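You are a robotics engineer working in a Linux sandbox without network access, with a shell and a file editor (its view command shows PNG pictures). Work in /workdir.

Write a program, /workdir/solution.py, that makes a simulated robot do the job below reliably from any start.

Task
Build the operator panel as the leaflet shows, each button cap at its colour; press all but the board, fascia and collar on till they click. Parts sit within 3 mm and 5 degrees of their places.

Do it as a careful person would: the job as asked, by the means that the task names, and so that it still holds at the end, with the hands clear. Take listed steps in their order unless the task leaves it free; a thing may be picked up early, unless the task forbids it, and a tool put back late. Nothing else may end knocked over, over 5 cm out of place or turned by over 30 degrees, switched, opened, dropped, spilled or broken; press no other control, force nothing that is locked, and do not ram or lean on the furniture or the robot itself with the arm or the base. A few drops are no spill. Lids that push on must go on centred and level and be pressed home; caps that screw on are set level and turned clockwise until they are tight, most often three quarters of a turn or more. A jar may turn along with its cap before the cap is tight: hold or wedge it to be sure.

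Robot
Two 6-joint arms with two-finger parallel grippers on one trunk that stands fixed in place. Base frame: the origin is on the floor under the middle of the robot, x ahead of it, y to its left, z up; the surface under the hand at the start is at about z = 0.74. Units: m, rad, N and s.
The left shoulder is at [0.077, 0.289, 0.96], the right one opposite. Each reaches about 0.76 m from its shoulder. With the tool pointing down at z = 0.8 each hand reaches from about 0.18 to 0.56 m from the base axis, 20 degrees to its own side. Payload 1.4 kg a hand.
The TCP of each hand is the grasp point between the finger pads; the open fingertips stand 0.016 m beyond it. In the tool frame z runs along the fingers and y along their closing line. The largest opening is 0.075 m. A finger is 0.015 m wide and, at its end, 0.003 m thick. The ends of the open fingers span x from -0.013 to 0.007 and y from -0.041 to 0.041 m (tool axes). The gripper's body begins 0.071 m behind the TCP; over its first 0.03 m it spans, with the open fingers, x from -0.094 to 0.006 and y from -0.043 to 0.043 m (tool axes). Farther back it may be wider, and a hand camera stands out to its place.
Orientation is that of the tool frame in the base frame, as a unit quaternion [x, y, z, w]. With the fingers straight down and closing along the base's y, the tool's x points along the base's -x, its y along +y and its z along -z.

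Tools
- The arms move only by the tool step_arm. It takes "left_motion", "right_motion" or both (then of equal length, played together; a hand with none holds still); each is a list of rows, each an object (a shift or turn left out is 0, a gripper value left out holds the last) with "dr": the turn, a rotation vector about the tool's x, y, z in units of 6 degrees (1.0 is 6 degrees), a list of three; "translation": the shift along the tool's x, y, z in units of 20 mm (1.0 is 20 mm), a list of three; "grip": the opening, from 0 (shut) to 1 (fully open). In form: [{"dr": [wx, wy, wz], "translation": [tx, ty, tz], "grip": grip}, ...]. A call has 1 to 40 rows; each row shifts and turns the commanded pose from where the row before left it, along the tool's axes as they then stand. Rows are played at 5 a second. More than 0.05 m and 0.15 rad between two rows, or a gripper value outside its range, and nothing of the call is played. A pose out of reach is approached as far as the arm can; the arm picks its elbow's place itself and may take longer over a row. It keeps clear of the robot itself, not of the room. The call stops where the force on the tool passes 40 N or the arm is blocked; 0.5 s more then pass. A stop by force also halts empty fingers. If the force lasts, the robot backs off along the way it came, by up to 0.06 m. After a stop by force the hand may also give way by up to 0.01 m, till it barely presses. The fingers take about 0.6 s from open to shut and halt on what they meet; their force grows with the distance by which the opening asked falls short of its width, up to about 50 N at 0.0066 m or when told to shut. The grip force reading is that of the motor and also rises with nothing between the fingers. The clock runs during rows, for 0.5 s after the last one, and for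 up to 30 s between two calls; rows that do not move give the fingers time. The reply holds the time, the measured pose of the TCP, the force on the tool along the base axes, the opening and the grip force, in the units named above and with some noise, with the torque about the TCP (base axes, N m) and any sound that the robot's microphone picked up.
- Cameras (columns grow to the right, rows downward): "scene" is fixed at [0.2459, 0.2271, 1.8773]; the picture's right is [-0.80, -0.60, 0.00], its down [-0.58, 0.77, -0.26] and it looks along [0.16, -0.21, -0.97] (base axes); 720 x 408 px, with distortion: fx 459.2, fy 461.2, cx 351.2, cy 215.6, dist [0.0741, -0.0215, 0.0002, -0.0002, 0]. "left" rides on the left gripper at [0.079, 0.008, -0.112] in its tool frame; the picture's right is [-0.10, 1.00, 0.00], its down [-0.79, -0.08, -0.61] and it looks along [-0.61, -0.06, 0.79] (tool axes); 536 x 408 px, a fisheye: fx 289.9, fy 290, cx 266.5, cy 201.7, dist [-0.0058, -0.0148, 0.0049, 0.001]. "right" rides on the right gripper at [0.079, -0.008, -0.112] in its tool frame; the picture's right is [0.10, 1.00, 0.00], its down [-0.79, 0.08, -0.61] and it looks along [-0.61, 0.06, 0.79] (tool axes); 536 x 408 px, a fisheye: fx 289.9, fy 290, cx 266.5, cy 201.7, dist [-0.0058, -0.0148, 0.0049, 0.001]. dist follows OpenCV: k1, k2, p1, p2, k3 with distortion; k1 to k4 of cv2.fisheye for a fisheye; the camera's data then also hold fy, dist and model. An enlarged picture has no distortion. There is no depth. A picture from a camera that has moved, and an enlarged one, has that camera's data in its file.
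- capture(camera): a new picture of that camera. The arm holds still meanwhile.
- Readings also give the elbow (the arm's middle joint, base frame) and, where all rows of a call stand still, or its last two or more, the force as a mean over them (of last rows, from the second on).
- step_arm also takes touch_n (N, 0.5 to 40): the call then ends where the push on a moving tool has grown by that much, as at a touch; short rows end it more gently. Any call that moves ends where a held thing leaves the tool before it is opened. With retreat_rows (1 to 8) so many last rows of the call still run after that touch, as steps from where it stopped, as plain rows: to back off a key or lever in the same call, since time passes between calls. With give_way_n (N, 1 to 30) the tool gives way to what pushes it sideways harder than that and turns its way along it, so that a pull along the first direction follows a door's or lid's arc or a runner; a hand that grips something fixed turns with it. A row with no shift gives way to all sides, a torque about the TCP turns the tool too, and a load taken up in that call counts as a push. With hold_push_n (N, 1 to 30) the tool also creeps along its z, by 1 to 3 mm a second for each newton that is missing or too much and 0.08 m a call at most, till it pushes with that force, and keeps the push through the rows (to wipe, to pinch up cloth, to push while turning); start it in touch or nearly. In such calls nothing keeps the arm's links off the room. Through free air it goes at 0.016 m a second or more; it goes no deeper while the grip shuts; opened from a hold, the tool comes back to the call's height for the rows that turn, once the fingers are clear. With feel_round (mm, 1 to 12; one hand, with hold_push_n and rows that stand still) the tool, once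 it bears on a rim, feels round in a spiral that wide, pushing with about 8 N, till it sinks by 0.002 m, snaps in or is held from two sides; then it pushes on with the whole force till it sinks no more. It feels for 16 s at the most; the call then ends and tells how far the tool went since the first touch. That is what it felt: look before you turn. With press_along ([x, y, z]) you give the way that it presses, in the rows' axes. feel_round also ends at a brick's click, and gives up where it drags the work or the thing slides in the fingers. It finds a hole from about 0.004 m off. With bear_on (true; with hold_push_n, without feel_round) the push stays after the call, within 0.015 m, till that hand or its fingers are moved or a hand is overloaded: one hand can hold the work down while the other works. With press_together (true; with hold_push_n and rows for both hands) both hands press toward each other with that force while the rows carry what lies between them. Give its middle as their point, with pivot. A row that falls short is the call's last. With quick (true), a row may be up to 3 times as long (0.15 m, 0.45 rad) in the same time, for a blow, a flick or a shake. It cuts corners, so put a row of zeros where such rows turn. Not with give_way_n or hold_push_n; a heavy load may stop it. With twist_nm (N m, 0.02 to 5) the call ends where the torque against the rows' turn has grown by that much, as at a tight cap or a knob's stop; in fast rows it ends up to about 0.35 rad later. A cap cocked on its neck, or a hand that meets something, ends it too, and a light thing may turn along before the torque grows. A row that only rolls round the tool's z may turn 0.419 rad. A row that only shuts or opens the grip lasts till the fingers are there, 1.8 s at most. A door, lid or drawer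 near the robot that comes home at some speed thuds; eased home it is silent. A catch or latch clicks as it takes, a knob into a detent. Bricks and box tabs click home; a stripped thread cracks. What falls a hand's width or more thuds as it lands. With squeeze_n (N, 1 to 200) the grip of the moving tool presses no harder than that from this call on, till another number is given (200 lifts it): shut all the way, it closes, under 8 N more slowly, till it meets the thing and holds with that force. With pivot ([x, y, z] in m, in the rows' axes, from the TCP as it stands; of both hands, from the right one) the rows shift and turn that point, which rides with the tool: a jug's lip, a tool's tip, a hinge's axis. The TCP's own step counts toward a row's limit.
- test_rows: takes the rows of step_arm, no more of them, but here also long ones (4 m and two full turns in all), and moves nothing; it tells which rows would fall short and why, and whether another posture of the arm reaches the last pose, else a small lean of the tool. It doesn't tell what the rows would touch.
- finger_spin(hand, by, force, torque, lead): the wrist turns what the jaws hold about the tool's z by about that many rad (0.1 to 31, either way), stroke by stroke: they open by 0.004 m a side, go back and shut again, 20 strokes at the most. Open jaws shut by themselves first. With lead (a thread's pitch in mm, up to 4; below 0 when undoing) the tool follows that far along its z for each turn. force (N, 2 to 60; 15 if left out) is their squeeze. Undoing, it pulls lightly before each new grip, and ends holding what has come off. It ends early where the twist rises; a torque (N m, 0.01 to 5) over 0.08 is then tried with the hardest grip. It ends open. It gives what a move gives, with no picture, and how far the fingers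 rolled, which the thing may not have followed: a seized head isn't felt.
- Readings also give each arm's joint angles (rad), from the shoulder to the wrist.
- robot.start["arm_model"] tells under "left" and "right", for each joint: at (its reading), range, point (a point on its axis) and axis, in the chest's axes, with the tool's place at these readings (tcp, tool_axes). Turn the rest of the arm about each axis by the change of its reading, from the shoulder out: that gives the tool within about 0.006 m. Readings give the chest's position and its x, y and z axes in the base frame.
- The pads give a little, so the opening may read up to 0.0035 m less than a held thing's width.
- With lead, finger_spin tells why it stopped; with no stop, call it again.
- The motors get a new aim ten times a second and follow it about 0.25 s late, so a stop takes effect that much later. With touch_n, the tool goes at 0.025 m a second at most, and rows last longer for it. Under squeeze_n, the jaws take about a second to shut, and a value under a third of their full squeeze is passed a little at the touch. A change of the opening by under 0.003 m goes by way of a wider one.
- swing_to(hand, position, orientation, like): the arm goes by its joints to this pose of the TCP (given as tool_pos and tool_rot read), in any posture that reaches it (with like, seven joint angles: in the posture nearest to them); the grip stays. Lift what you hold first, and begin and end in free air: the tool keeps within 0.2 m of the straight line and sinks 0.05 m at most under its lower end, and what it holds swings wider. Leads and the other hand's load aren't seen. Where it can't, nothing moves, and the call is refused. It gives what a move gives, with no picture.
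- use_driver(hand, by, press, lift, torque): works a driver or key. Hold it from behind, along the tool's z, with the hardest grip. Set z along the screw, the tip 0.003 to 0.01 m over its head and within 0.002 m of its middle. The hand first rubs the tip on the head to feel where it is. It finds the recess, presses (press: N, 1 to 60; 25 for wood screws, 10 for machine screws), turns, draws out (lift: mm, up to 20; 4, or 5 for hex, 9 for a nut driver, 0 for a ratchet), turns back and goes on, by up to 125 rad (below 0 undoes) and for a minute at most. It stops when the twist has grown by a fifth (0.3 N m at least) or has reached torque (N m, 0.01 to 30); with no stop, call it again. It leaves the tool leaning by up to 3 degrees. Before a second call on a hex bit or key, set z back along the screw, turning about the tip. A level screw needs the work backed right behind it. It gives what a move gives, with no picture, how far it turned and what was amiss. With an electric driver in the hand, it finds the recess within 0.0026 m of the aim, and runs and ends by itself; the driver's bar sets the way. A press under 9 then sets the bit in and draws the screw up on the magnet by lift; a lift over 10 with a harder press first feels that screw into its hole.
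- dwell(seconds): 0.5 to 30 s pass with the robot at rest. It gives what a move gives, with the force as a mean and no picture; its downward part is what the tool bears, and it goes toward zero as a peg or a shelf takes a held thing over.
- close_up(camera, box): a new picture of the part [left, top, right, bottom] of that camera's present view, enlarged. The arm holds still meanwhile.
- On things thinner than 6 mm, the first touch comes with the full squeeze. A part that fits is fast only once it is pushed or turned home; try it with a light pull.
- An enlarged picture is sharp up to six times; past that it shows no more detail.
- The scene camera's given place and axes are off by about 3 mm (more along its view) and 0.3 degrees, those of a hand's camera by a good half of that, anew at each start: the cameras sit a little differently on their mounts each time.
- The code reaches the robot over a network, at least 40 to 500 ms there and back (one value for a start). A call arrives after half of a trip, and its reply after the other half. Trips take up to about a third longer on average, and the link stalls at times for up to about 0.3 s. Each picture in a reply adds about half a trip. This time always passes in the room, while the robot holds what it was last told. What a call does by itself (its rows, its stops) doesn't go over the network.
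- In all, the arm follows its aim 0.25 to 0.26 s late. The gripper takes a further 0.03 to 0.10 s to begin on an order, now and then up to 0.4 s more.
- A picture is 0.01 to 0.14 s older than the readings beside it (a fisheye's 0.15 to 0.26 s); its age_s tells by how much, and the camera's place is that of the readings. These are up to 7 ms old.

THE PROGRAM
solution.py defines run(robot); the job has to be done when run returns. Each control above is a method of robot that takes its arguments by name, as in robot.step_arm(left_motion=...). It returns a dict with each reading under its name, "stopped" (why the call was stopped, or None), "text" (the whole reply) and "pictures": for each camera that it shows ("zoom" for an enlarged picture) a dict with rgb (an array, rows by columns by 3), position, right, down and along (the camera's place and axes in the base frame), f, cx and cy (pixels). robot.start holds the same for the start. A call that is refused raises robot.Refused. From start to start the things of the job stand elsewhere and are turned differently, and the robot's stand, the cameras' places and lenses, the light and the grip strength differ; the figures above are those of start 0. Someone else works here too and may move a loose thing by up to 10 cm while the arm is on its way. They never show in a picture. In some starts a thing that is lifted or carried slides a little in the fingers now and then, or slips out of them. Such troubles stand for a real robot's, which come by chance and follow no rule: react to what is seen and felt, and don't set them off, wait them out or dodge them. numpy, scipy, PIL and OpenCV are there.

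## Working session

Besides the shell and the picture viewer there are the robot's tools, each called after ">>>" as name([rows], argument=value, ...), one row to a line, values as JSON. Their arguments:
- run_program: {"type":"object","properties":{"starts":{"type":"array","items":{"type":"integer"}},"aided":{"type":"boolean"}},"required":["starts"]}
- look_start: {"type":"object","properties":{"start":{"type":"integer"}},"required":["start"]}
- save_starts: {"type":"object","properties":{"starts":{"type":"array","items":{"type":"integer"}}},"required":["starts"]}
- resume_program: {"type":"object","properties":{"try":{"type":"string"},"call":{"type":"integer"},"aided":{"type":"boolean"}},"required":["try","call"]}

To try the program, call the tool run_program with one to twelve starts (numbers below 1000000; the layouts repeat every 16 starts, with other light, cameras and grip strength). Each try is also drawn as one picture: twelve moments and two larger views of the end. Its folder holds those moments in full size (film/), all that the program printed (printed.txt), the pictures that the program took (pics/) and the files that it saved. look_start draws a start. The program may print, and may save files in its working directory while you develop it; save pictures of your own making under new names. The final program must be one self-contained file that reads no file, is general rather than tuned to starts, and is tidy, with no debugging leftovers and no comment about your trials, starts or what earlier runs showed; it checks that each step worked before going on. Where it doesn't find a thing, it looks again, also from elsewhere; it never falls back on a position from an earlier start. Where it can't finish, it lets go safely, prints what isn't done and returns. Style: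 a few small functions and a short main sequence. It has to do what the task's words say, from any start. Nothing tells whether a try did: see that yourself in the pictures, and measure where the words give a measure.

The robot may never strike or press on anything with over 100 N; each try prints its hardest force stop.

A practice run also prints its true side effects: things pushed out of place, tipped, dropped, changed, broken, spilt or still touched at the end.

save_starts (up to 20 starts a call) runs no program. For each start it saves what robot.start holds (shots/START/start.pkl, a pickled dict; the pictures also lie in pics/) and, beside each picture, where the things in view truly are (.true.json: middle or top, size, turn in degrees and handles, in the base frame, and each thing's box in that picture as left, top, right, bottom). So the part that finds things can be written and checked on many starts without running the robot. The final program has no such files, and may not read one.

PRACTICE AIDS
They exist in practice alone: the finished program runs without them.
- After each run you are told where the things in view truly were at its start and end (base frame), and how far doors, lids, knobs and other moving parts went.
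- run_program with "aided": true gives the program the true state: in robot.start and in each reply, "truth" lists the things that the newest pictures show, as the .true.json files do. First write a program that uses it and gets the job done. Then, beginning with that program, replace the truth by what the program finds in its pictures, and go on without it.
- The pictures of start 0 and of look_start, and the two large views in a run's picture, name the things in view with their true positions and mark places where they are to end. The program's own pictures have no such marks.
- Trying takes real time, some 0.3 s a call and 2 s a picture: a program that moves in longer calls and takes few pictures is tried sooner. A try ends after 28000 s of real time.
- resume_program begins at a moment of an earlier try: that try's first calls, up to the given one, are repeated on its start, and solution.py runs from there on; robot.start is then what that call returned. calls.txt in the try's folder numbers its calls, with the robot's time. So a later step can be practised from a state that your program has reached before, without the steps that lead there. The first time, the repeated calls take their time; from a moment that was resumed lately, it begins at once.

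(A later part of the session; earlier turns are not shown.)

View /workdir/v/a.png

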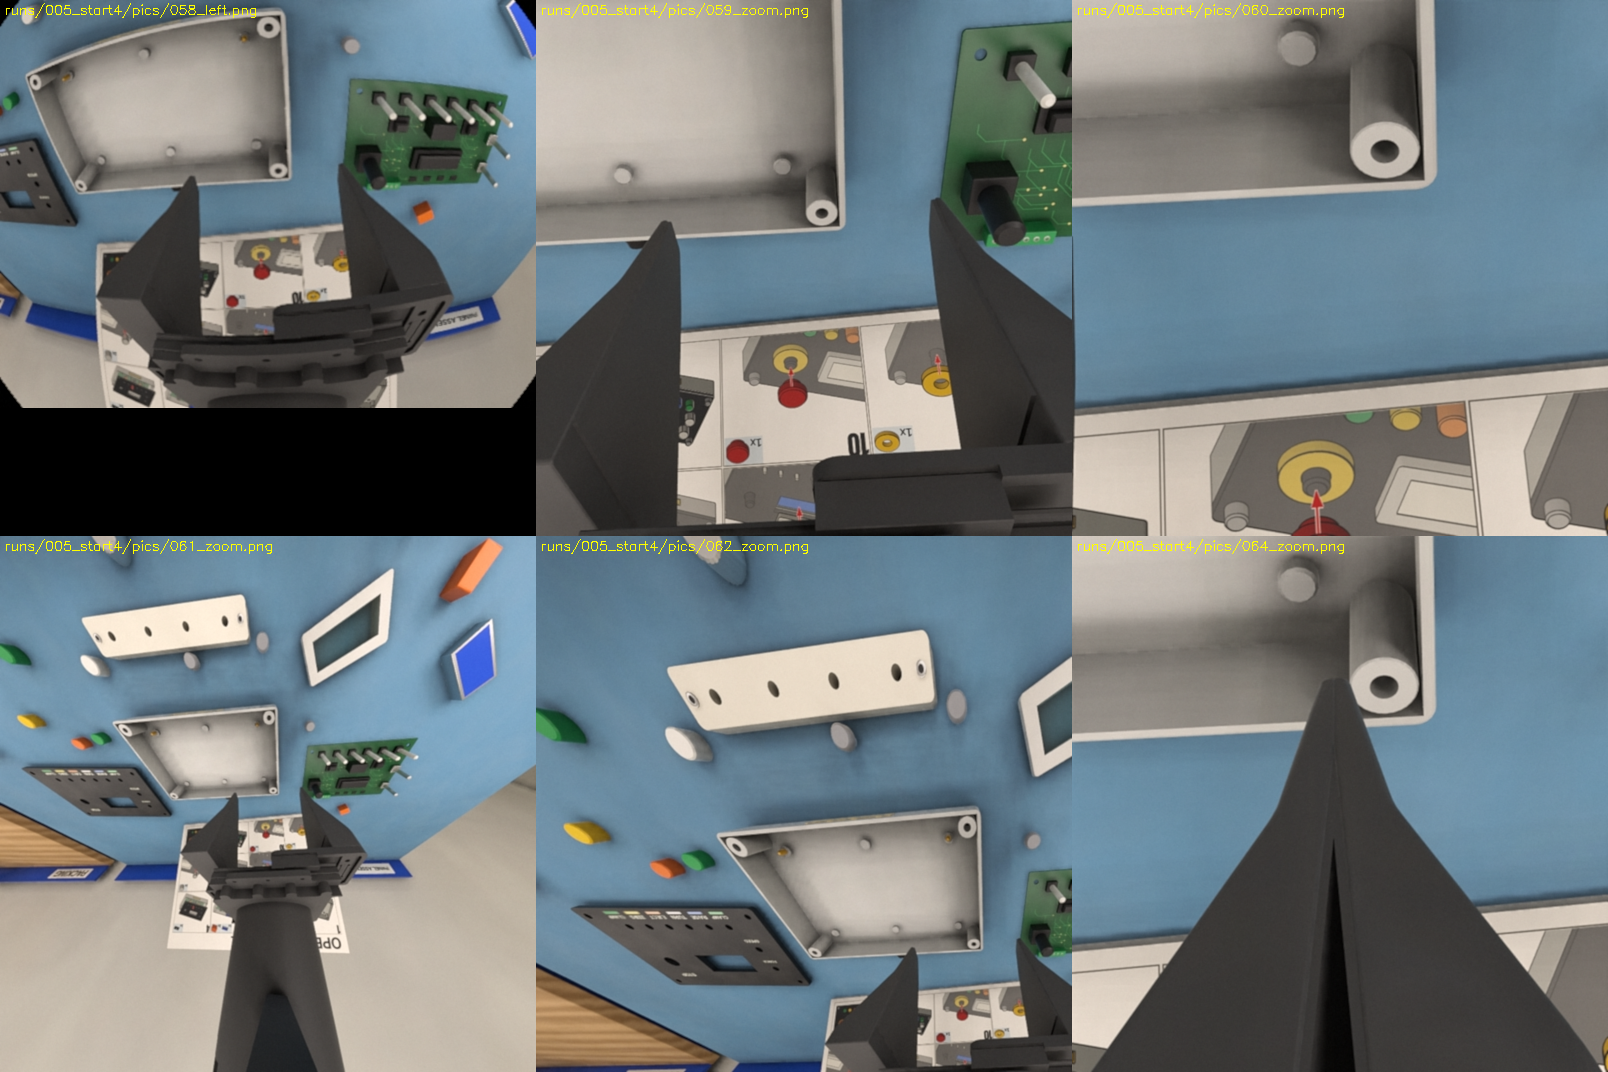

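```bash
cd /workdir; cat > kin0.py <<'E'
import numpy as np, pickle, json
from scipy.spatial.transform import Rotation as Rot
np.set_printoptions(precision=4,suppress=True,linewidth=160)
def fk(m,q):
    R=np.eye(3);t=np.zeros(3);pts=[];axs=[]
    for p,a,q0,qq in zip(m['point'],m['axis'],m['at'],q):
        p=np.array(p);a=np.array(a)
        pts.append(R@p+t);axs.append(R@a)
        if a.any():
            D=Rot.from_rotvec(a/np.linalg.norm(a)*(qq-q0)).as_matrix()
            t=t+R@(p-D@p);R=R@D
    return R@np.array(m['tcp'])+t,R@np.array(m['tool_axes']).T,np.array(pts),np.array(axs)
if __name__=='__main__':
  for s in (0,1,4):
    d=pickle.load(open(f'shots/{s}/start.pkl','rb'))
    for h in('left','right'):
        m=d['arm_model'][h]
        p,R,pts,axs=fk(m,[0,0,0,np.pi/2,np.pi/2,np.pi/2,0])
        print(s,h,p,R.ravel());
        if s==0: print(np.c_[pts,axs])
  for s in range(16):
    T=json.load(open(f'shots/{s}/pics/000_scene.true.json'))['things']
    o=[]
    for t in T:
        c=np.array(t['centre'][:2]); dl=np.linalg.norm(c-[.06,.3]);dr=np.linalg.norm(c-[.06,-.3])
        if min(dl,dr)>0.46 or t['name'] in('black fascia','green circuit board'): o.append('%s %.2f%s y%d'%(t['name'].split()[-1],min(dl,dr),'LR'[int(dr<dl)],t['yaw']))
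    print(s,'; '.join(o))
E
python3 kin0.py
```

```text
0 left [0.2809 0.3    0.0837] [-1.      0.0001 -0.0001  0.0001  1.     -0.      0.0002 -0.0001 -1.    ]
[[ 0.06    0.3    -0.0409  0.      0.     -1.    ]
 [ 0.08    0.3     0.     -0.      1.      0.    ]
 [ 0.08    0.3     0.      0.      0.      0.    ]
 [ 0.08    0.3     0.264  -0.      1.      0.    ]
 [ 0.325   0.3     0.324  -0.      1.      0.    ]
 [ 0.3645  0.3     0.25    0.9999 -0.     -0.0002]
 [ 0.325   0.3     0.2147  0.0001  0.      1.    ]]
0 right [ 0.281  -0.3     0.0837] [-1.     -0.      0.0001 -0.0001  1.      0.     -0.0001  0.     -1.    ]
[[ 0.06   -0.3    -0.0409  0.      0.      1.    ]
 [ 0.08   -0.3     0.     -0.0001  1.      0.    ]
 [ 0.08   -0.3     0.      0.      0.      0.    ]
 [ 0.08   -0.3     0.264  -0.0001  1.     -0.    ]
 [ 0.325  -0.3     0.324  -0.0001  1.     -0.    ]
 [ 0.3645 -0.2999  0.25   -1.     -0.0001 -0.0001]
 [ 0.3251 -0.3     0.2147  0.0001  0.     -1.    ]]
1 left [0.281  0.3    0.0837] [-1.      0.      0.0001  0.0001  1.     -0.     -0.0001 -0.     -1.    ]
1 right [ 0.281  -0.3     0.0837] [-1.     -0.0001 -0.     -0.0001  1.     -0.0001  0.     -0.     -1.    ]
4 left [0.281  0.3    0.0837] [-1.      0.     -0.     -0.      1.      0.      0.0001  0.0001 -1.    ]
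4 right [ 0.2809 -0.2999  0.0836] [-1.      0.     -0.0001  0.0001  1.      0.      0.0001  0.     -1.    ]
0 board 0.51L y-86; fascia 0.62R y-10; relay 0.63L y2; rivet 0.65R y-161; rivet 0.62R y70; rivet 0.64R y-81; window 0.47L y129; cap 0.46R y-79
1 board 0.49L y-92; fascia 0.42R y-89; relay 0.50L y-174
2 board 0.62L y-85; fascia 0.58R y-85; relay 0.66L y35; rivet 0.69L y-2; rivet 0.51L y88; cap 0.53R y93
3 board 0.58L y-159; fascia 0.46R y82; relay 0.59L y26; rivet 0.59L y-120
4 board 0.42L y-90; fascia 0.44R y-94; relay 0.52L y119
5 board 0.59L y44; fascia 0.59R y11; relay 0.62L y-15; rivet 0.52L y-159; rivet 0.47L y-180; rivet 0.53R y-55
6 board 0.60L y-178; fascia 0.58R y-100; relay 0.49L y-121; rivet 0.48L y42; rivet 0.52L y-3; rivet 0.71L y127; cap 0.46R y163; cap 0.47R y132
7 board 0.54L y98; fascia 0.59R y-70; screen 0.62L y-99
8 board 0.46L y-104; fascia 0.43R y-111
9 board 0.61L y-16; fascia 0.52R y-92; rivet 0.48L y95; rivet 0.49R y173
10 board 0.64L y-103; fascia 0.52R y-81; relay 0.51L y-162; rivet 0.58R y100; rivet 0.58L y-67
11 board 0.50L y-93; fascia 0.53R y-77; cap 0.47R y169
12 board 0.51L y-93; fascia 0.52R y-117; relay 0.53L y-96; screen 0.48L y22; cap 0.48R y54
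13 board 0.70L y-60; fascia 0.65R y74; relay 0.46L y-72; relay 0.46L y-82; screen 0.47L y89; rivet 0.52L y-159; rivet 0.49L y162; cap 0.49R y108; cap 0.53R y103; cap 0.49R y108
14 board 0.51L y-94; fascia 0.59R y-64; rivet 0.57L y49; rivet 0.49L y97
15 board 0.57L y-90; fascia 0.54R y-10; relay 0.48L y72; cap 0.53R y-55
```

```bash
cd /workdir; cat > lib0.py <<'E'
import numpy as np, cv2, pickle, time
from scipy.spatial.transform import Rotation as Rot
np.set_printoptions(precision=4,suppress=True,linewidth=170)
SIDE={'left':1,'right':-1}
DOWN=np.diag([-1.,1,-1])
LO=np.array([-2.583,-1.536,0.035,-1.536,0.035,-2.059]);HI=np.array([3.019,2.059,3.054,1.536,3.107,2.059])
def pose(R=None,p=(0,0,0)):
    T=np.eye(4);T[:3,3]=p
    if R is not None:T[:3,:3]=R
    return T
def rot(ax,a): return Rot.from_euler(ax,a).as_matrix()
def tool(p,yaw=0,pitch=0): return pose(rot('z',yaw)@rot('y',-pitch)@DOWN,p)
def ik(h,T):
    s=SIDE[h];R=T[:3,:3]
    W=T[:3,3]-0.044*R[:,0]-0.1663*R[:,2]-[0.06,0.3*s,0.96]
    a=np.arctan2(W[1],W[0])
    ph,ro,ga=Rot.from_matrix(rot('z',-a)@R@DOWN).as_euler('YXZ')
    r=np.hypot(W[0],W[1])-0.02+0.074*np.sin(ph);z=W[2]+0.074*np.cos(ph)
    L1,L2=0.264,np.hypot(.245,.06);d=np.hypot(r,z)
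    c=(d*d-L1*L1-L2*L2)/(2*L1*L2)
    if c>1: return None
    b=np.arccos(c);q2=np.arctan2(r,z)-np.arctan2(L2*np.sin(b),L1+L2*np.cos(b));q4=b+np.arctan2(.06,.245)
    return np.array([-s*a,q2,q4,ph+np.pi-q2-q4,np.pi/2+s*ro,s*ga])
def fk(h,q):
    s=SIDE[h];A=rot('z',-s*q[0])
    p=np.array([0.06,0.3*s,0.96])+A@[0.02,0,0]
    p=p+A@rot('y',q[1])@[0,0,.264]
    p=p+A@rot('y',q[1]+q[2]-np.pi/2)@[.245,0,.06]
    B=A@rot('y',q[1]+q[2]+q[3]-np.pi);p=p+B@[0,0,-.074]
    R=B@rot('x',s*(q[4]-np.pi/2))@rot('z',s*q[5])@DOWN
    return pose(R,p+0.1663*R[:,2]+0.044*R[:,0])
def read(r,h): return pose(Rot.from_quat(r[h+'_tool_rot']).as_matrix(),r[h+'_tool_pos'])
def joints(r,h): return np.delete(r[h+'_joint angles'],2)
def rows_to(h,A,B,speed=0.04,n=None):
    qa,qb=ik(h,A),ik(h,B)
    dense=[fk(h,qa+(qb-qa)*t) for t in np.linspace(0,1,9)]
    L=sum(np.linalg.norm(b[:3,3]-a[:3,3]) for a,b in zip(dense,dense[1:]))
    G=sum(Rot.from_matrix(a[:3,:3].T@b[:3,:3]).magnitude() for a,b in zip(dense,dense[1:]))
    n=n or max(1,int(np.ceil(max(L/speed,G/0.12))))
    P=[fk(h,qa+(qb-qa)*t) for t in np.linspace(0,1,n+1)]
    out=[]
    for a,b in zip(P,P[1:]):
        D=np.linalg.inv(a)@b
        out.append({'translation':(D[:3,3]/0.02).tolist(),'dr':(Rot.from_matrix(D[:3,:3]).as_rotvec(degrees=True)/6).tolist()})
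    return out
class Bot:
    def __init__(s,robot): s.robot=robot;s.r=robot.start;s.log=[];s.pics=[]
    def go(s,extra=1,**T):
        rows={h:rows_to(h,read(s.r,h),t) for h,t in T.items()}
        n=max(len(v) for v in rows.values())
        rows={h+'_motion':rows_to(h,read(s.r,h),t,n=n)+[{}]*extra for h,t in T.items()}
        return s.step(**rows)
    def step(s,**k):
        s.r=s.robot.step_arm(**k);s.log.append((k,s.r))
        if s.r['stopped']:print('STOP',s.r['stopped'])
        return s.r
    def zoom(s,cam,box,tag=''):
        p=s.robot.close_up(camera=cam,box=box)['pictures']['zoom']
        s.pics.append(dict(p,cam=cam,tag=tag,r={k:v for k,v in s.r.items() if k not in('pictures','text','arm_model')}));return p
    def save(s): pickle.dump({'pics':s.pics,'log':s.log,'start':s.robot.start},open('data.pkl','wb'))
E
cat > t.py <<'E'
from lib0 import *
for s in (0,1,4,13):
    d=pickle.load(open(f'shots/{s}/start.pkl','rb'))
    for h in SIDE:
        print(ik(h,read(d,h))-joints(d,h),(fk(h,joints(d,h))-read(d,h))[:3,3])
for p,y,pi in(((.36,.0,1.04),-.6,-.1),((.38,.36,1.04),0,-.1),((.5,.05,1.06),-.5,.25),((.5,.4,1.06),.2,.25),((.3,.3,1.05),0,-.2)):
    print(ik('left',tool(p,y,pi)))
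E
python3 t.py
```

```text
[ 0.0007  0.0011 -0.0012  0.0011  0.0021  0.0007] [-0.0001 -0.0001  0.0001]
[-0.0004  0.0001 -0.0005 -0.0006  0.0012 -0.0003] [-0.0004  0.0002 -0.0001]
[-0.     -0.0001  0.0023 -0.001  -0.0013 -0.    ] [0.0003 0.0001 0.0005]
[-0.0005 -0.0006  0.0007  0.0003  0.0011 -0.0005] [-0.0001  0.0004  0.    ]
[ 0.0011  0.0008 -0.002   0.0006  0.0011 -0.002 ] [-0.0004  0.     -0.0002]
[-0.0005  0.0004 -0.0006  0.0007  0.0003  0.0015] [ 0.0001  0.0001 -0.0001]
[ 0.001  -0.0005  0.0007 -0.0006  0.     -0.002 ] [-0.0001  0.0002  0.    ]
[ 0.0019 -0.0022  0.002  -0.001   0.0002 -0.0001] [ 0.0001 -0.0005 -0.0001]
None
[-0.1564  0.5421  0.9101  1.7882  1.5864 -0.1557]
None
None
[-0.      0.2533  1.3126  1.7757  1.5708  0.    ]
```

```bash
cd /workdir; cat > main0.py <<'E'
def polar(h,a,r,z,pitch,yaw=0):
    s=SIDE[h];a=-s*np.radians(a)
    return tool((0.06+r*np.cos(a),0.3*s+r*np.sin(a),z),a-s*np.radians(yaw),np.radians(pitch))
def run(robot):
    b=Bot(robot);t0=time.time()
    park={h:polar(h,-50,.25,1.02,0) for h in SIDE}
    near=lambda h,a:polar(h,a,.24,1.02,0)
    far=lambda h,a:polar(h,a,.39,1.05,15)
    box=[70,10,466,290]
    b.go(left=near('left',-10),right=near('right',-10))
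    for h in SIDE: b.zoom(h,box)
    b.go(left=far('left',-10),right=far('right',-10))
    for h in SIDE: b.zoom(h,box)
    b.go(left=far('left',30),right=park['right']);b.zoom('left',box)
    b.go(left=near('left',45));b.zoom('left',box)
    b.go(left=park['left'],right=near('right',45));b.zoom('right',box)
    b.go(right=far('right',30));b.zoom('right',box)
    b.go(right=park['right'])
    b.zoom('scene',[0,0,720,408])
    b.save();print('real',time.time()-t0,t0%10000)
E
cat lib0.py main0.py > solution.py
```

```text
(no output)
```

>>> run_program(starts=[0,1,2,3,4,5,6,7], aided=true)

```text
start 0: the program ran to its end; ended at 21 s after 16 calls; force stops 0; side effects: none; picture: runs/006_start0/film.png
truly, at the start (base frame, m): green circuit board middle [0.572, 0.305, 0.767], turned -86.0 degrees; black fascia middle [0.682, -0.297, 0.747], turned -10.0 degrees; yellow collar middle [0.337, -0.311, 0.744], turned -74.0 degrees; orange relay middle [0.636, 0.043, 0.749], turned 2.0 degrees; orange relay middle [0.401, -0.071, 0.749], turned -82.0 degrees; blue screen middle [0.34, 0.269, 0.747], turned -92.0 degrees; grey push rivet middle [0.343, 0.184, 0.753], turned 140.0 degrees; grey push rivet middle [0.642, -0.003, 0.753], turned -161.0 degrees; grey push rivet middle [0.651, -0.111, 0.753], turned 70.0 degrees; grey push rivet middle [0.654, -0.054, 0.753], turned -81.0 degrees; white glass window middle [0.49, 0.48, 0.747], turned 129.0 degrees; green button cap middle [0.365, -0.219, 0.748], turned 29.0 degrees; blue button cap middle [0.435, -0.343, 0.748], turned 114.0 degrees; white button cap middle [0.349, -0.099, 0.748], turned -49.0 degrees; orange button cap middle [0.395, -0.131, 0.748], turned -43.0 degrees; yellow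 button cap middle [0.516, -0.372, 0.748], turned -79.0 degrees
truly, at the end (base frame, m): green circuit board middle [0.572, 0.305, 0.767], turned -86.0 degrees; black fascia middle [0.682, -0.297, 0.747], turned -10.0 degrees; yellow collar middle [0.337, -0.311, 0.744], turned -74.0 degrees; orange relay middle [0.636, 0.043, 0.749], turned 2.0 degrees; orange relay middle [0.401, -0.071, 0.749], turned -82.0 degrees; blue screen middle [0.34, 0.269, 0.747], turned -92.0 degrees; grey push rivet middle [0.343, 0.184, 0.753], turned 140.0 degrees; grey push rivet middle [0.642, -0.003, 0.753], turned -161.0 degrees; grey push rivet middle [0.651, -0.111, 0.753], turned 70.0 degrees; grey push rivet middle [0.654, -0.054, 0.753], turned -81.0 degrees; white glass window middle [0.49, 0.48, 0.747], turned 129.0 degrees; green button cap middle [0.365, -0.219, 0.748], turned 29.0 degrees; blue button cap middle [0.435, -0.343, 0.748], turned 114.0 degrees; white button cap middle [0.349, -0.099, 0.748], turned -49.0 degrees; orange button cap middle [0.395, -0.131, 0.748], turned -43.0 degrees; yellow button cap middle [0.516, -0.372, 0.748], turned -79.0 degrees
real 32.84389543533325 7892.15404176712

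start 1: the program ran to its end; ended at 21 s after 16 calls; force stops 0; side effects: none; picture: runs/006_start1/film.png
truly, at the start (base frame, m): green circuit board middle [0.522, 0.46, 0.767], turned -92.0 degrees; black fascia middle [0.473, -0.214, 0.747], turned -89.0 degrees; yellow collar middle [0.246, -0.122, 0.744], turned 31.0 degrees; orange relay middle [0.422, 0.5, 0.749], turned -80.0 degrees; orange relay middle [0.558, 0.231, 0.749], turned -174.0 degrees; blue screen middle [0.363, 0.333, 0.747], turned -137.0 degrees; grey push rivet middle [0.209, 0.51, 0.753], turned 63.0 degrees; grey push rivet middle [0.305, 0.05, 0.753], turned -36.0 degrees; grey push rivet middle [0.295, 0.28, 0.753], turned 141.0 degrees; grey push rivet middle [0.22, -0.046, 0.753], turned 40.0 degrees; white glass window middle [0.234, 0.363, 0.747], turned 23.0 degrees; green button cap middle [0.345, -0.123, 0.748], turned -157.0 degrees; blue button cap middle [0.268, -0.301, 0.748], turned 11.0 degrees; white button cap middle [0.224, 0.011, 0.748], turned 4.0 degrees; orange button cap middle [0.304, -0.106, 0.748], turned 117.0 degrees; yellow button cap middle [0.347, -0.307, 0.748], turned 36.0 degrees
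truly, at the end (base frame, m): green circuit board middle [0.522, 0.46, 0.767], turned -92.0 degrees; black fascia middle [0.473, -0.214, 0.747], turned -89.0 degrees; yellow collar middle [0.246, -0.122, 0.744], turned 31.0 degrees; orange relay middle [0.422, 0.5, 0.749], turned -80.0 degrees; orange relay middle [0.558, 0.231, 0.749], turned -174.0 degrees; blue screen middle [0.363, 0.333, 0.747], turned -137.0 degrees; grey push rivet middle [0.209, 0.51, 0.753], turned 63.0 degrees; grey push rivet middle [0.305, 0.05, 0.753], turned -36.0 degrees; grey push rivet middle [0.295, 0.28, 0.753], turned 141.0 degrees; grey push rivet middle [0.22, -0.046, 0.753], turned 40.0 degrees; white glass window middle [0.234, 0.363, 0.747], turned 23.0 degrees; green button cap middle [0.345, -0.123, 0.748], turned -157.0 degrees; blue button cap middle [0.268, -0.301, 0.748], turned 11.0 degrees; white button cap middle [0.224, 0.011, 0.748], turned 4.0 degrees; orange button cap middle [0.304, -0.106, 0.748], turned 117.0 degrees; yellow button cap middle [0.347, -0.307, 0.748], turned 36.0 degrees
real 35.50031113624573 7892.665436506271

start 2: the program ran to its end; ended at 17 s after 16 calls; force stops 0; side effects: none; picture: runs/006_start2/film.png
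truly, at the start (base frame, m): green circuit board middle [0.676, 0.383, 0.767], turned -85.0 degrees; black fascia middle [0.633, -0.215, 0.747], turned -85.0 degrees; yellow collar middle [0.356, -0.143, 0.744], turned 174.0 degrees; orange relay middle [0.705, 0.183, 0.749], turned 35.0 degrees; orange relay middle [0.384, 0.199, 0.749], turned 119.0 degrees; blue screen middle [0.417, 0.421, 0.747], turned -179.0 degrees; grey push rivet middle [0.459, -0.08, 0.753], turned -63.0 degrees; grey push rivet middle [0.431, -0.181, 0.753], turned 128.0 degrees; grey push rivet middle [0.69, 0.022, 0.753], turned -2.0 degrees; grey push rivet middle [0.568, 0.229, 0.753], turned 88.0 degrees; white glass window middle [0.49, 0.307, 0.747], turned 35.0 degrees; green button cap middle [0.473, -0.306, 0.748], turned -100.0 degrees; blue button cap middle [0.571, -0.442, 0.748], turned 93.0 degrees; white button cap middle [0.416, -0.066, 0.748], turned 96.0 degrees; orange button cap middle [0.382, -0.213, 0.748], turned 32.0 degrees; yellow button cap middle [0.43, -0.281, 0.748], turned -92.0 degrees
truly, at the end (base frame, m): green circuit board middle [0.676, 0.383, 0.767], turned -85.0 degrees; black fascia middle [0.633, -0.215, 0.747], turned -85.0 degrees; yellow collar middle [0.356, -0.143, 0.744], turned 174.0 degrees; orange relay middle [0.705, 0.183, 0.749], turned 35.0 degrees; orange relay middle [0.384, 0.199, 0.749], turned 119.0 degrees; blue screen middle [0.417, 0.421, 0.747], turned -179.0 degrees; grey push rivet middle [0.459, -0.08, 0.753], turned -63.0 degrees; grey push rivet middle [0.431, -0.181, 0.753], turned 128.0 degrees; grey push rivet middle [0.69, 0.022, 0.753], turned -2.0 degrees; grey push rivet middle [0.568, 0.229, 0.753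], turned 88.0 degrees; white glass window middle [0.49, 0.307, 0.747], turned 35.0 degrees; green button cap middle [0.473, -0.306, 0.748], turned -100.0 degrees; blue button cap middle [0.571, -0.442, 0.748], turned 93.0 degrees; white button cap middle [0.416, -0.066, 0.748], turned 96.0 degrees; orange button cap middle [0.382, -0.213, 0.748], turned 32.0 degrees; yellow button cap middle [0.43, -0.281, 0.748], turned -92.0 degrees
real 28.079121828079224 7925.80095744133

start 3: the program ran to its end; ended at 19 s after 16 calls; force stops 0; side effects: none; picture: runs/006_start3/film.png
truly, at the start (base frame, m): green circuit board middle [0.627, 0.417, 0.767], turned -159.0 degrees; black fascia middle [0.519, -0.226, 0.747], turned 82.0 degrees; yellow collar middle [0.275, -0.304, 0.744], turned 46.0 degrees; orange relay middle [0.604, 0.084, 0.749], turned 26.0 degrees; orange relay middle [0.281, 0.169, 0.749], turned -78.0 degrees; blue screen middle [0.459, 0.303, 0.747], turned -29.0 degrees; grey push rivet middle [0.406, 0.2, 0.753], turned 101.0 degrees; grey push rivet middle [0.281, 0.254, 0.753], turned -63.0 degrees; grey push rivet middle [0.267, 0.063, 0.753], turned -21.0 degrees; grey push rivet middle [0.628, 0.137, 0.753], turned -120.0 degrees; white glass window middle [0.434, 0.516, 0.747], turned 118.0 degrees; green button cap middle [0.369, -0.298, 0.748], turned -85.0 degrees; blue button cap middle [0.271, -0.414, 0.748], turned 60.0 degrees; white button cap middle [0.388, -0.155, 0.748], turned 11.0 degrees; orange button cap middle [0.328, -0.232, 0.748], turned 24.0 degrees; yellow button cap middle [0.41, -0.403, 0.748], turned 48.0 degrees
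truly, at the end (base frame, m): green circuit board middle [0.627, 0.417, 0.767], turned -159.0 degrees; black fascia middle [0.519, -0.226, 0.747], turned 82.0 degrees; yellow collar middle [0.275, -0.304, 0.744], turned 46.0 degrees; orange relay middle [0.604, 0.084, 0.749], turned 26.0 degrees; orange relay middle [0.281, 0.169, 0.749], turned -78.0 degrees; blue screen middle [0.459, 0.303, 0.747], turned -29.0 degrees; grey push rivet middle [0.406, 0.2, 0.753], turned 101.0 degrees; grey push rivet middle [0.281, 0.254, 0.753], turned -63.0 degrees; grey push rivet middle [0.267, 0.063, 0.753], turned -21.0 degrees; grey push rivet middle [0.628, 0.137, 0.753], turned -120.0 degrees; white glass window middle [0.434, 0.516, 0.747], turned 118.0 degrees; green button cap middle [0.369, -0.298, 0.748], turned -85.0 degrees; blue button cap middle [0.271, -0.414, 0.748], turned 60.0 degrees; white button cap middle [0.388, -0.155, 0.748], turned 11.0 degrees; orange button cap middle [0.328, -0.232, 0.748], turned 24.0 degrees; yellow button cap middle [0.41, -0.403, 0.748], turned 48.0 degrees
real 36.125447273254395 7893.247264623642

start 4: the program ran to its end; ended at 18 s after 16 calls; force stops 0; side effects: none; picture: runs/006_start4/film.png
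truly, at the start (base frame, m): green circuit board middle [0.47, 0.375, 0.767], turned -90.0 degrees; black fascia middle [0.488, -0.203, 0.747], turned -94.0 degrees; yellow collar middle [0.258, -0.283, 0.744], turned 17.0 degrees; orange relay middle [0.255, 0.406, 0.749], turned 163.0 degrees; orange relay middle [0.574, 0.392, 0.749], turned 119.0 degrees; blue screen middle [0.32, 0.468, 0.747], turned 49.0 degrees; grey push rivet middle [0.22, 0.341, 0.753], turned 147.0 degrees; grey push rivet middle [0.283, 0.205, 0.753], turned -176.0 degrees; grey push rivet middle [0.37, 0.271, 0.753], turned -28.0 degrees; grey push rivet middle [0.291, 0.117, 0.753], turned 32.0 degrees; white glass window middle [0.286, 0.3, 0.747], turned -68.0 degrees; green button cap middle [0.365, -0.095, 0.748], turned -112.0 degrees; blue button cap middle [0.282, -0.382, 0.748], turned 15.0 degrees; white button cap middle [0.284, -0.017, 0.748], turned -47.0 degrees; orange button cap middle [0.37, -0.139, 0.748], turned -69.0 degrees; yellow button cap middle [0.333, -0.186, 0.748], turned 163.0 degrees
truly, at the end (base frame, m): green circuit board middle [0.47, 0.375, 0.767], turned -90.0 degrees; black fascia middle [0.488, -0.203, 0.747], turned -94.0 degrees; yellow collar middle [0.258, -0.283, 0.744], turned 17.0 degrees; orange relay middle [0.255, 0.406, 0.749], turned 163.0 degrees; orange relay middle [0.574, 0.392, 0.749], turned 119.0 degrees; blue screen middle [0.32, 0.468, 0.747], turned 49.0 degrees; grey push rivet middle [0.22, 0.341, 0.753], turned 147.0 degrees; grey push rivet middle [0.283, 0.205, 0.753], turned -176.0 degrees; grey push rivet middle [0.37, 0.271, 0.753], turned -28.0 degrees; grey push rivet middle [0.291, 0.117, 0.753], turned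 32.0 degrees; white glass window middle [0.286, 0.3, 0.747], turned -68.0 degrees; green button cap middle [0.365, -0.095, 0.748], turned -112.0 degrees; blue button cap middle [0.282, -0.382, 0.748], turned 15.0 degrees; white button cap middle [0.284, -0.017, 0.748], turned -47.0 degrees; orange button cap middle [0.37, -0.139, 0.748], turned -69.0 degrees; yellow button cap middle [0.333, -0.186, 0.748], turned 163.0 degrees
real 28.21521258354187 7927.842415332794

start 5: the program ran to its end; ended at 18 s after 16 calls; force stops 0; side effects: none; picture: runs/006_start5/film.png
truly, at the start (base frame, m): green circuit board middle [0.637, 0.398, 0.767], turned 44.0 degrees; black fascia middle [0.647, -0.313, 0.747], turned 11.0 degrees; yellow collar middle [0.338, -0.382, 0.744], turned -8.0 degrees; orange relay middle [0.658, 0.135, 0.749], turned -15.0 degrees; orange relay middle [0.313, 0.108, 0.749], turned -95.0 degrees; blue screen middle [0.364, 0.371, 0.747], turned 119.0 degrees; grey push rivet middle [0.569, 0.196, 0.753], turned -159.0 degrees; grey push rivet middle [0.531, 0.248, 0.753], turned -180.0 degrees; grey push rivet middle [0.565, -0.142, 0.753], turned -55.0 degrees; grey push rivet middle [0.4, -0.056, 0.753], turned 162.0 degrees; white glass window middle [0.414, 0.239, 0.747], turned -81.0 degrees; green button cap middle [0.325, -0.293, 0.748], turned 142.0 degrees; blue button cap middle [0.486, -0.307, 0.748], turned 46.0 degrees; white button cap middle [0.343, -0.084, 0.748], turned -41.0 degrees; orange button cap middle [0.446, -0.175, 0.748], turned 52.0 degrees; yellow button cap middle [0.433, -0.304, 0.748], turned -142.0 degrees
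truly, at the end (base frame, m): green circuit board middle [0.637, 0.398, 0.767], turned 44.0 degrees; black fascia middle [0.647, -0.313, 0.747], turned 11.0 degrees; yellow collar middle [0.338, -0.382, 0.744], turned -8.0 degrees; orange relay middle [0.658, 0.135, 0.749], turned -15.0 degrees; orange relay middle [0.313, 0.108, 0.749], turned -95.0 degrees; blue screen middle [0.364, 0.371, 0.747], turned 119.0 degrees; grey push rivet middle [0.569, 0.196, 0.753], turned -159.0 degrees; grey push rivet middle [0.531, 0.248, 0.753], turned -180.0 degrees; grey push rivet middle [0.565, -0.142, 0.753], turned -55.0 degrees; grey push rivet middle [0.4, -0.056, 0.753], turned 162.0 degrees; white glass window middle [0.414, 0.239, 0.747], turned -81.0 degrees; green button cap middle [0.325, -0.293, 0.748], turned 142.0 degrees; blue button cap middle [0.486, -0.307, 0.748], turned 46.0 degrees; white button cap middle [0.343, -0.084, 0.748], turned -41.0 degrees; orange button cap middle [0.446, -0.175, 0.748], turned 52.0 degrees; yellow button cap middle [0.433, -0.304, 0.748], turned -142.0 degrees
real 28.375486135482788 7929.302217245102

start 6: the program ran to its end; ended at 20 s after 16 calls; force stops 0; side effects: none; picture: runs/006_start6/film.png
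truly, at the start (base frame, m): green circuit board middle [0.659, 0.342, 0.767], turned -178.0 degrees; black fascia middle [0.643, -0.315, 0.747], turned -100.0 degrees; yellow collar middle [0.359, -0.383, 0.744], turned 103.0 degrees; orange relay middle [0.378, 0.229, 0.749], turned 98.0 degrees; orange relay middle [0.46, 0.022, 0.749], turned -121.0 degrees; blue screen middle [0.473, 0.379, 0.747], turned 47.0 degrees; grey push rivet middle [0.519, 0.145, 0.753], turned 42.0 degrees; grey push rivet middle [0.574, 0.201, 0.753], turned -3.0 degrees; grey push rivet middle [0.44, 0.222, 0.753], turned 69.0 degrees; grey push rivet middle [0.714, 0.023, 0.753], turned 127.0 degrees; white glass window middle [0.443, 0.167, 0.747], turned 175.0 degrees; green button cap middle [0.442, -0.209, 0.748], turned -177.0 degrees; blue button cap middle [0.518, -0.359, 0.748], turned 163.0 degrees; white button cap middle [0.518, -0.18, 0.748], turned 132.0 degrees; orange button cap middle [0.517, -0.269, 0.748], turned 30.0 degrees; yellow button cap middle [0.461, -0.414, 0.748], turned -8.0 degrees
truly, at the end (base frame, m): green circuit board middle [0.659, 0.342, 0.767], turned -178.0 degrees; black fascia middle [0.643, -0.315, 0.747], turned -100.0 degrees; yellow collar middle [0.359, -0.383, 0.744], turned 103.0 degrees; orange relay middle [0.378, 0.229, 0.749], turned 98.0 degrees; orange relay middle [0.46, 0.022, 0.749], turned -121.0 degrees; blue screen middle [0.473, 0.379, 0.747], turned 47.0 degrees; grey push rivet middle [0.519, 0.145, 0.753], turned 42.0 degrees; grey push rivet middle [0.574, 0.201, 0.753], turned -3.0 degrees; grey push rivet middle [0.44, 0.222, 0.753], turned 69.0 degrees; grey push rivet middle [0.714, 0.023, 0.753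], turned 127.0 degrees; white glass window middle [0.443, 0.167, 0.747], turned 175.0 degrees; green button cap middle [0.442, -0.209, 0.748], turned -177.0 degrees; blue button cap middle [0.518, -0.359, 0.748], turned 163.0 degrees; white button cap middle [0.518, -0.18, 0.748], turned 132.0 degrees; orange button cap middle [0.517, -0.269, 0.748], turned 30.0 degrees; yellow button cap middle [0.461, -0.414, 0.748], turned -8.0 degrees
real 36.369327783584595 7893.056432247162

start 7: the program ran to its end; ended at 25 s after 16 calls; force stops 0; side effects: none; picture: runs/006_start7/film.png
truly, at the start (base frame, m): green circuit board middle [0.592, 0.387, 0.767], turned 98.0 degrees; black fascia middle [0.651, -0.253, 0.747], turned -70.0 degrees; yellow collar middle [0.378, -0.435, 0.744], turned -61.0 degrees; orange relay middle [0.388, 0.2, 0.749], turned -155.0 degrees; orange relay middle [0.413, 0.106, 0.749], turned -148.0 degrees; blue screen middle [0.66, 0.134, 0.747], turned -99.0 degrees; grey push rivet middle [0.408, 0.398, 0.753], turned -38.0 degrees; grey push rivet middle [0.378, -0.203, 0.753], turned -159.0 degrees; grey push rivet middle [0.472, 0.214, 0.753], turned -121.0 degrees; grey push rivet middle [0.4, -0.263, 0.753], turned 159.0 degrees; white glass window middle [0.393, 0.257, 0.747], turned 175.0 degrees; green button cap middle [0.417, -0.365, 0.748], turned 60.0 degrees; blue button cap middle [0.349, -0.306, 0.748], turned -175.0 degrees; white button cap middle [0.384, -0.082, 0.748], turned -29.0 degrees; orange button cap middle [0.365, -0.162, 0.748], turned -1.0 degrees; yellow button cap middle [0.413, -0.227, 0.748], turned -86.0 degrees
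truly, at the end (base frame, m): green circuit board middle [0.592, 0.387, 0.767], turned 98.0 degrees; black fascia middle [0.651, -0.253, 0.747], turned -70.0 degrees; yellow collar middle [0.378, -0.435, 0.744], turned -61.0 degrees; orange relay middle [0.388, 0.2, 0.749], turned -155.0 degrees; orange relay middle [0.413, 0.106, 0.749], turned -148.0 degrees; blue screen middle [0.66, 0.134, 0.747], turned -99.0 degrees; grey push rivet middle [0.408, 0.398, 0.753], turned -38.0 degrees; grey push rivet middle [0.378, -0.203, 0.753], turned -159.0 degrees; grey push rivet middle [0.472, 0.214, 0.753], turned -121.0 degrees; grey push rivet middle [0.4, -0.263, 0.753], turned 159.0 degrees; white glass window middle [0.393, 0.257, 0.747], turned 175.0 degrees; green button cap middle [0.417, -0.365, 0.748], turned 60.0 degrees; blue button cap middle [0.349, -0.306, 0.748], turned -175.0 degrees; white button cap middle [0.384, -0.082, 0.748], turned -29.0 degrees; orange button cap middle [0.365, -0.162, 0.748], turned -1.0 degrees; yellow button cap middle [0.413, -0.227, 0.748], turned -86.0 degrees
real 32.21019268035889 7929.918306350708
```

```bash
cd /workdir; ls runs; cat runs/*/printed.txt | grep real
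```

```text
002_start1
003_start4
004_start4
005_start4
006_start0
006_start1
006_start2
006_start3
006_start4
006_start5
006_start6
006_start7
real 32.84389543533325 7892.15404176712
real 35.50031113624573 7892.665436506271
real 28.079121828079224 7925.80095744133
real 36.125447273254395 7893.247264623642
real 28.21521258354187 7927.842415332794
real 28.375486135482788 7929.302217245102
real 36.369327783584595 7893.056432247162
real 32.21019268035889 7929.918306350708
```

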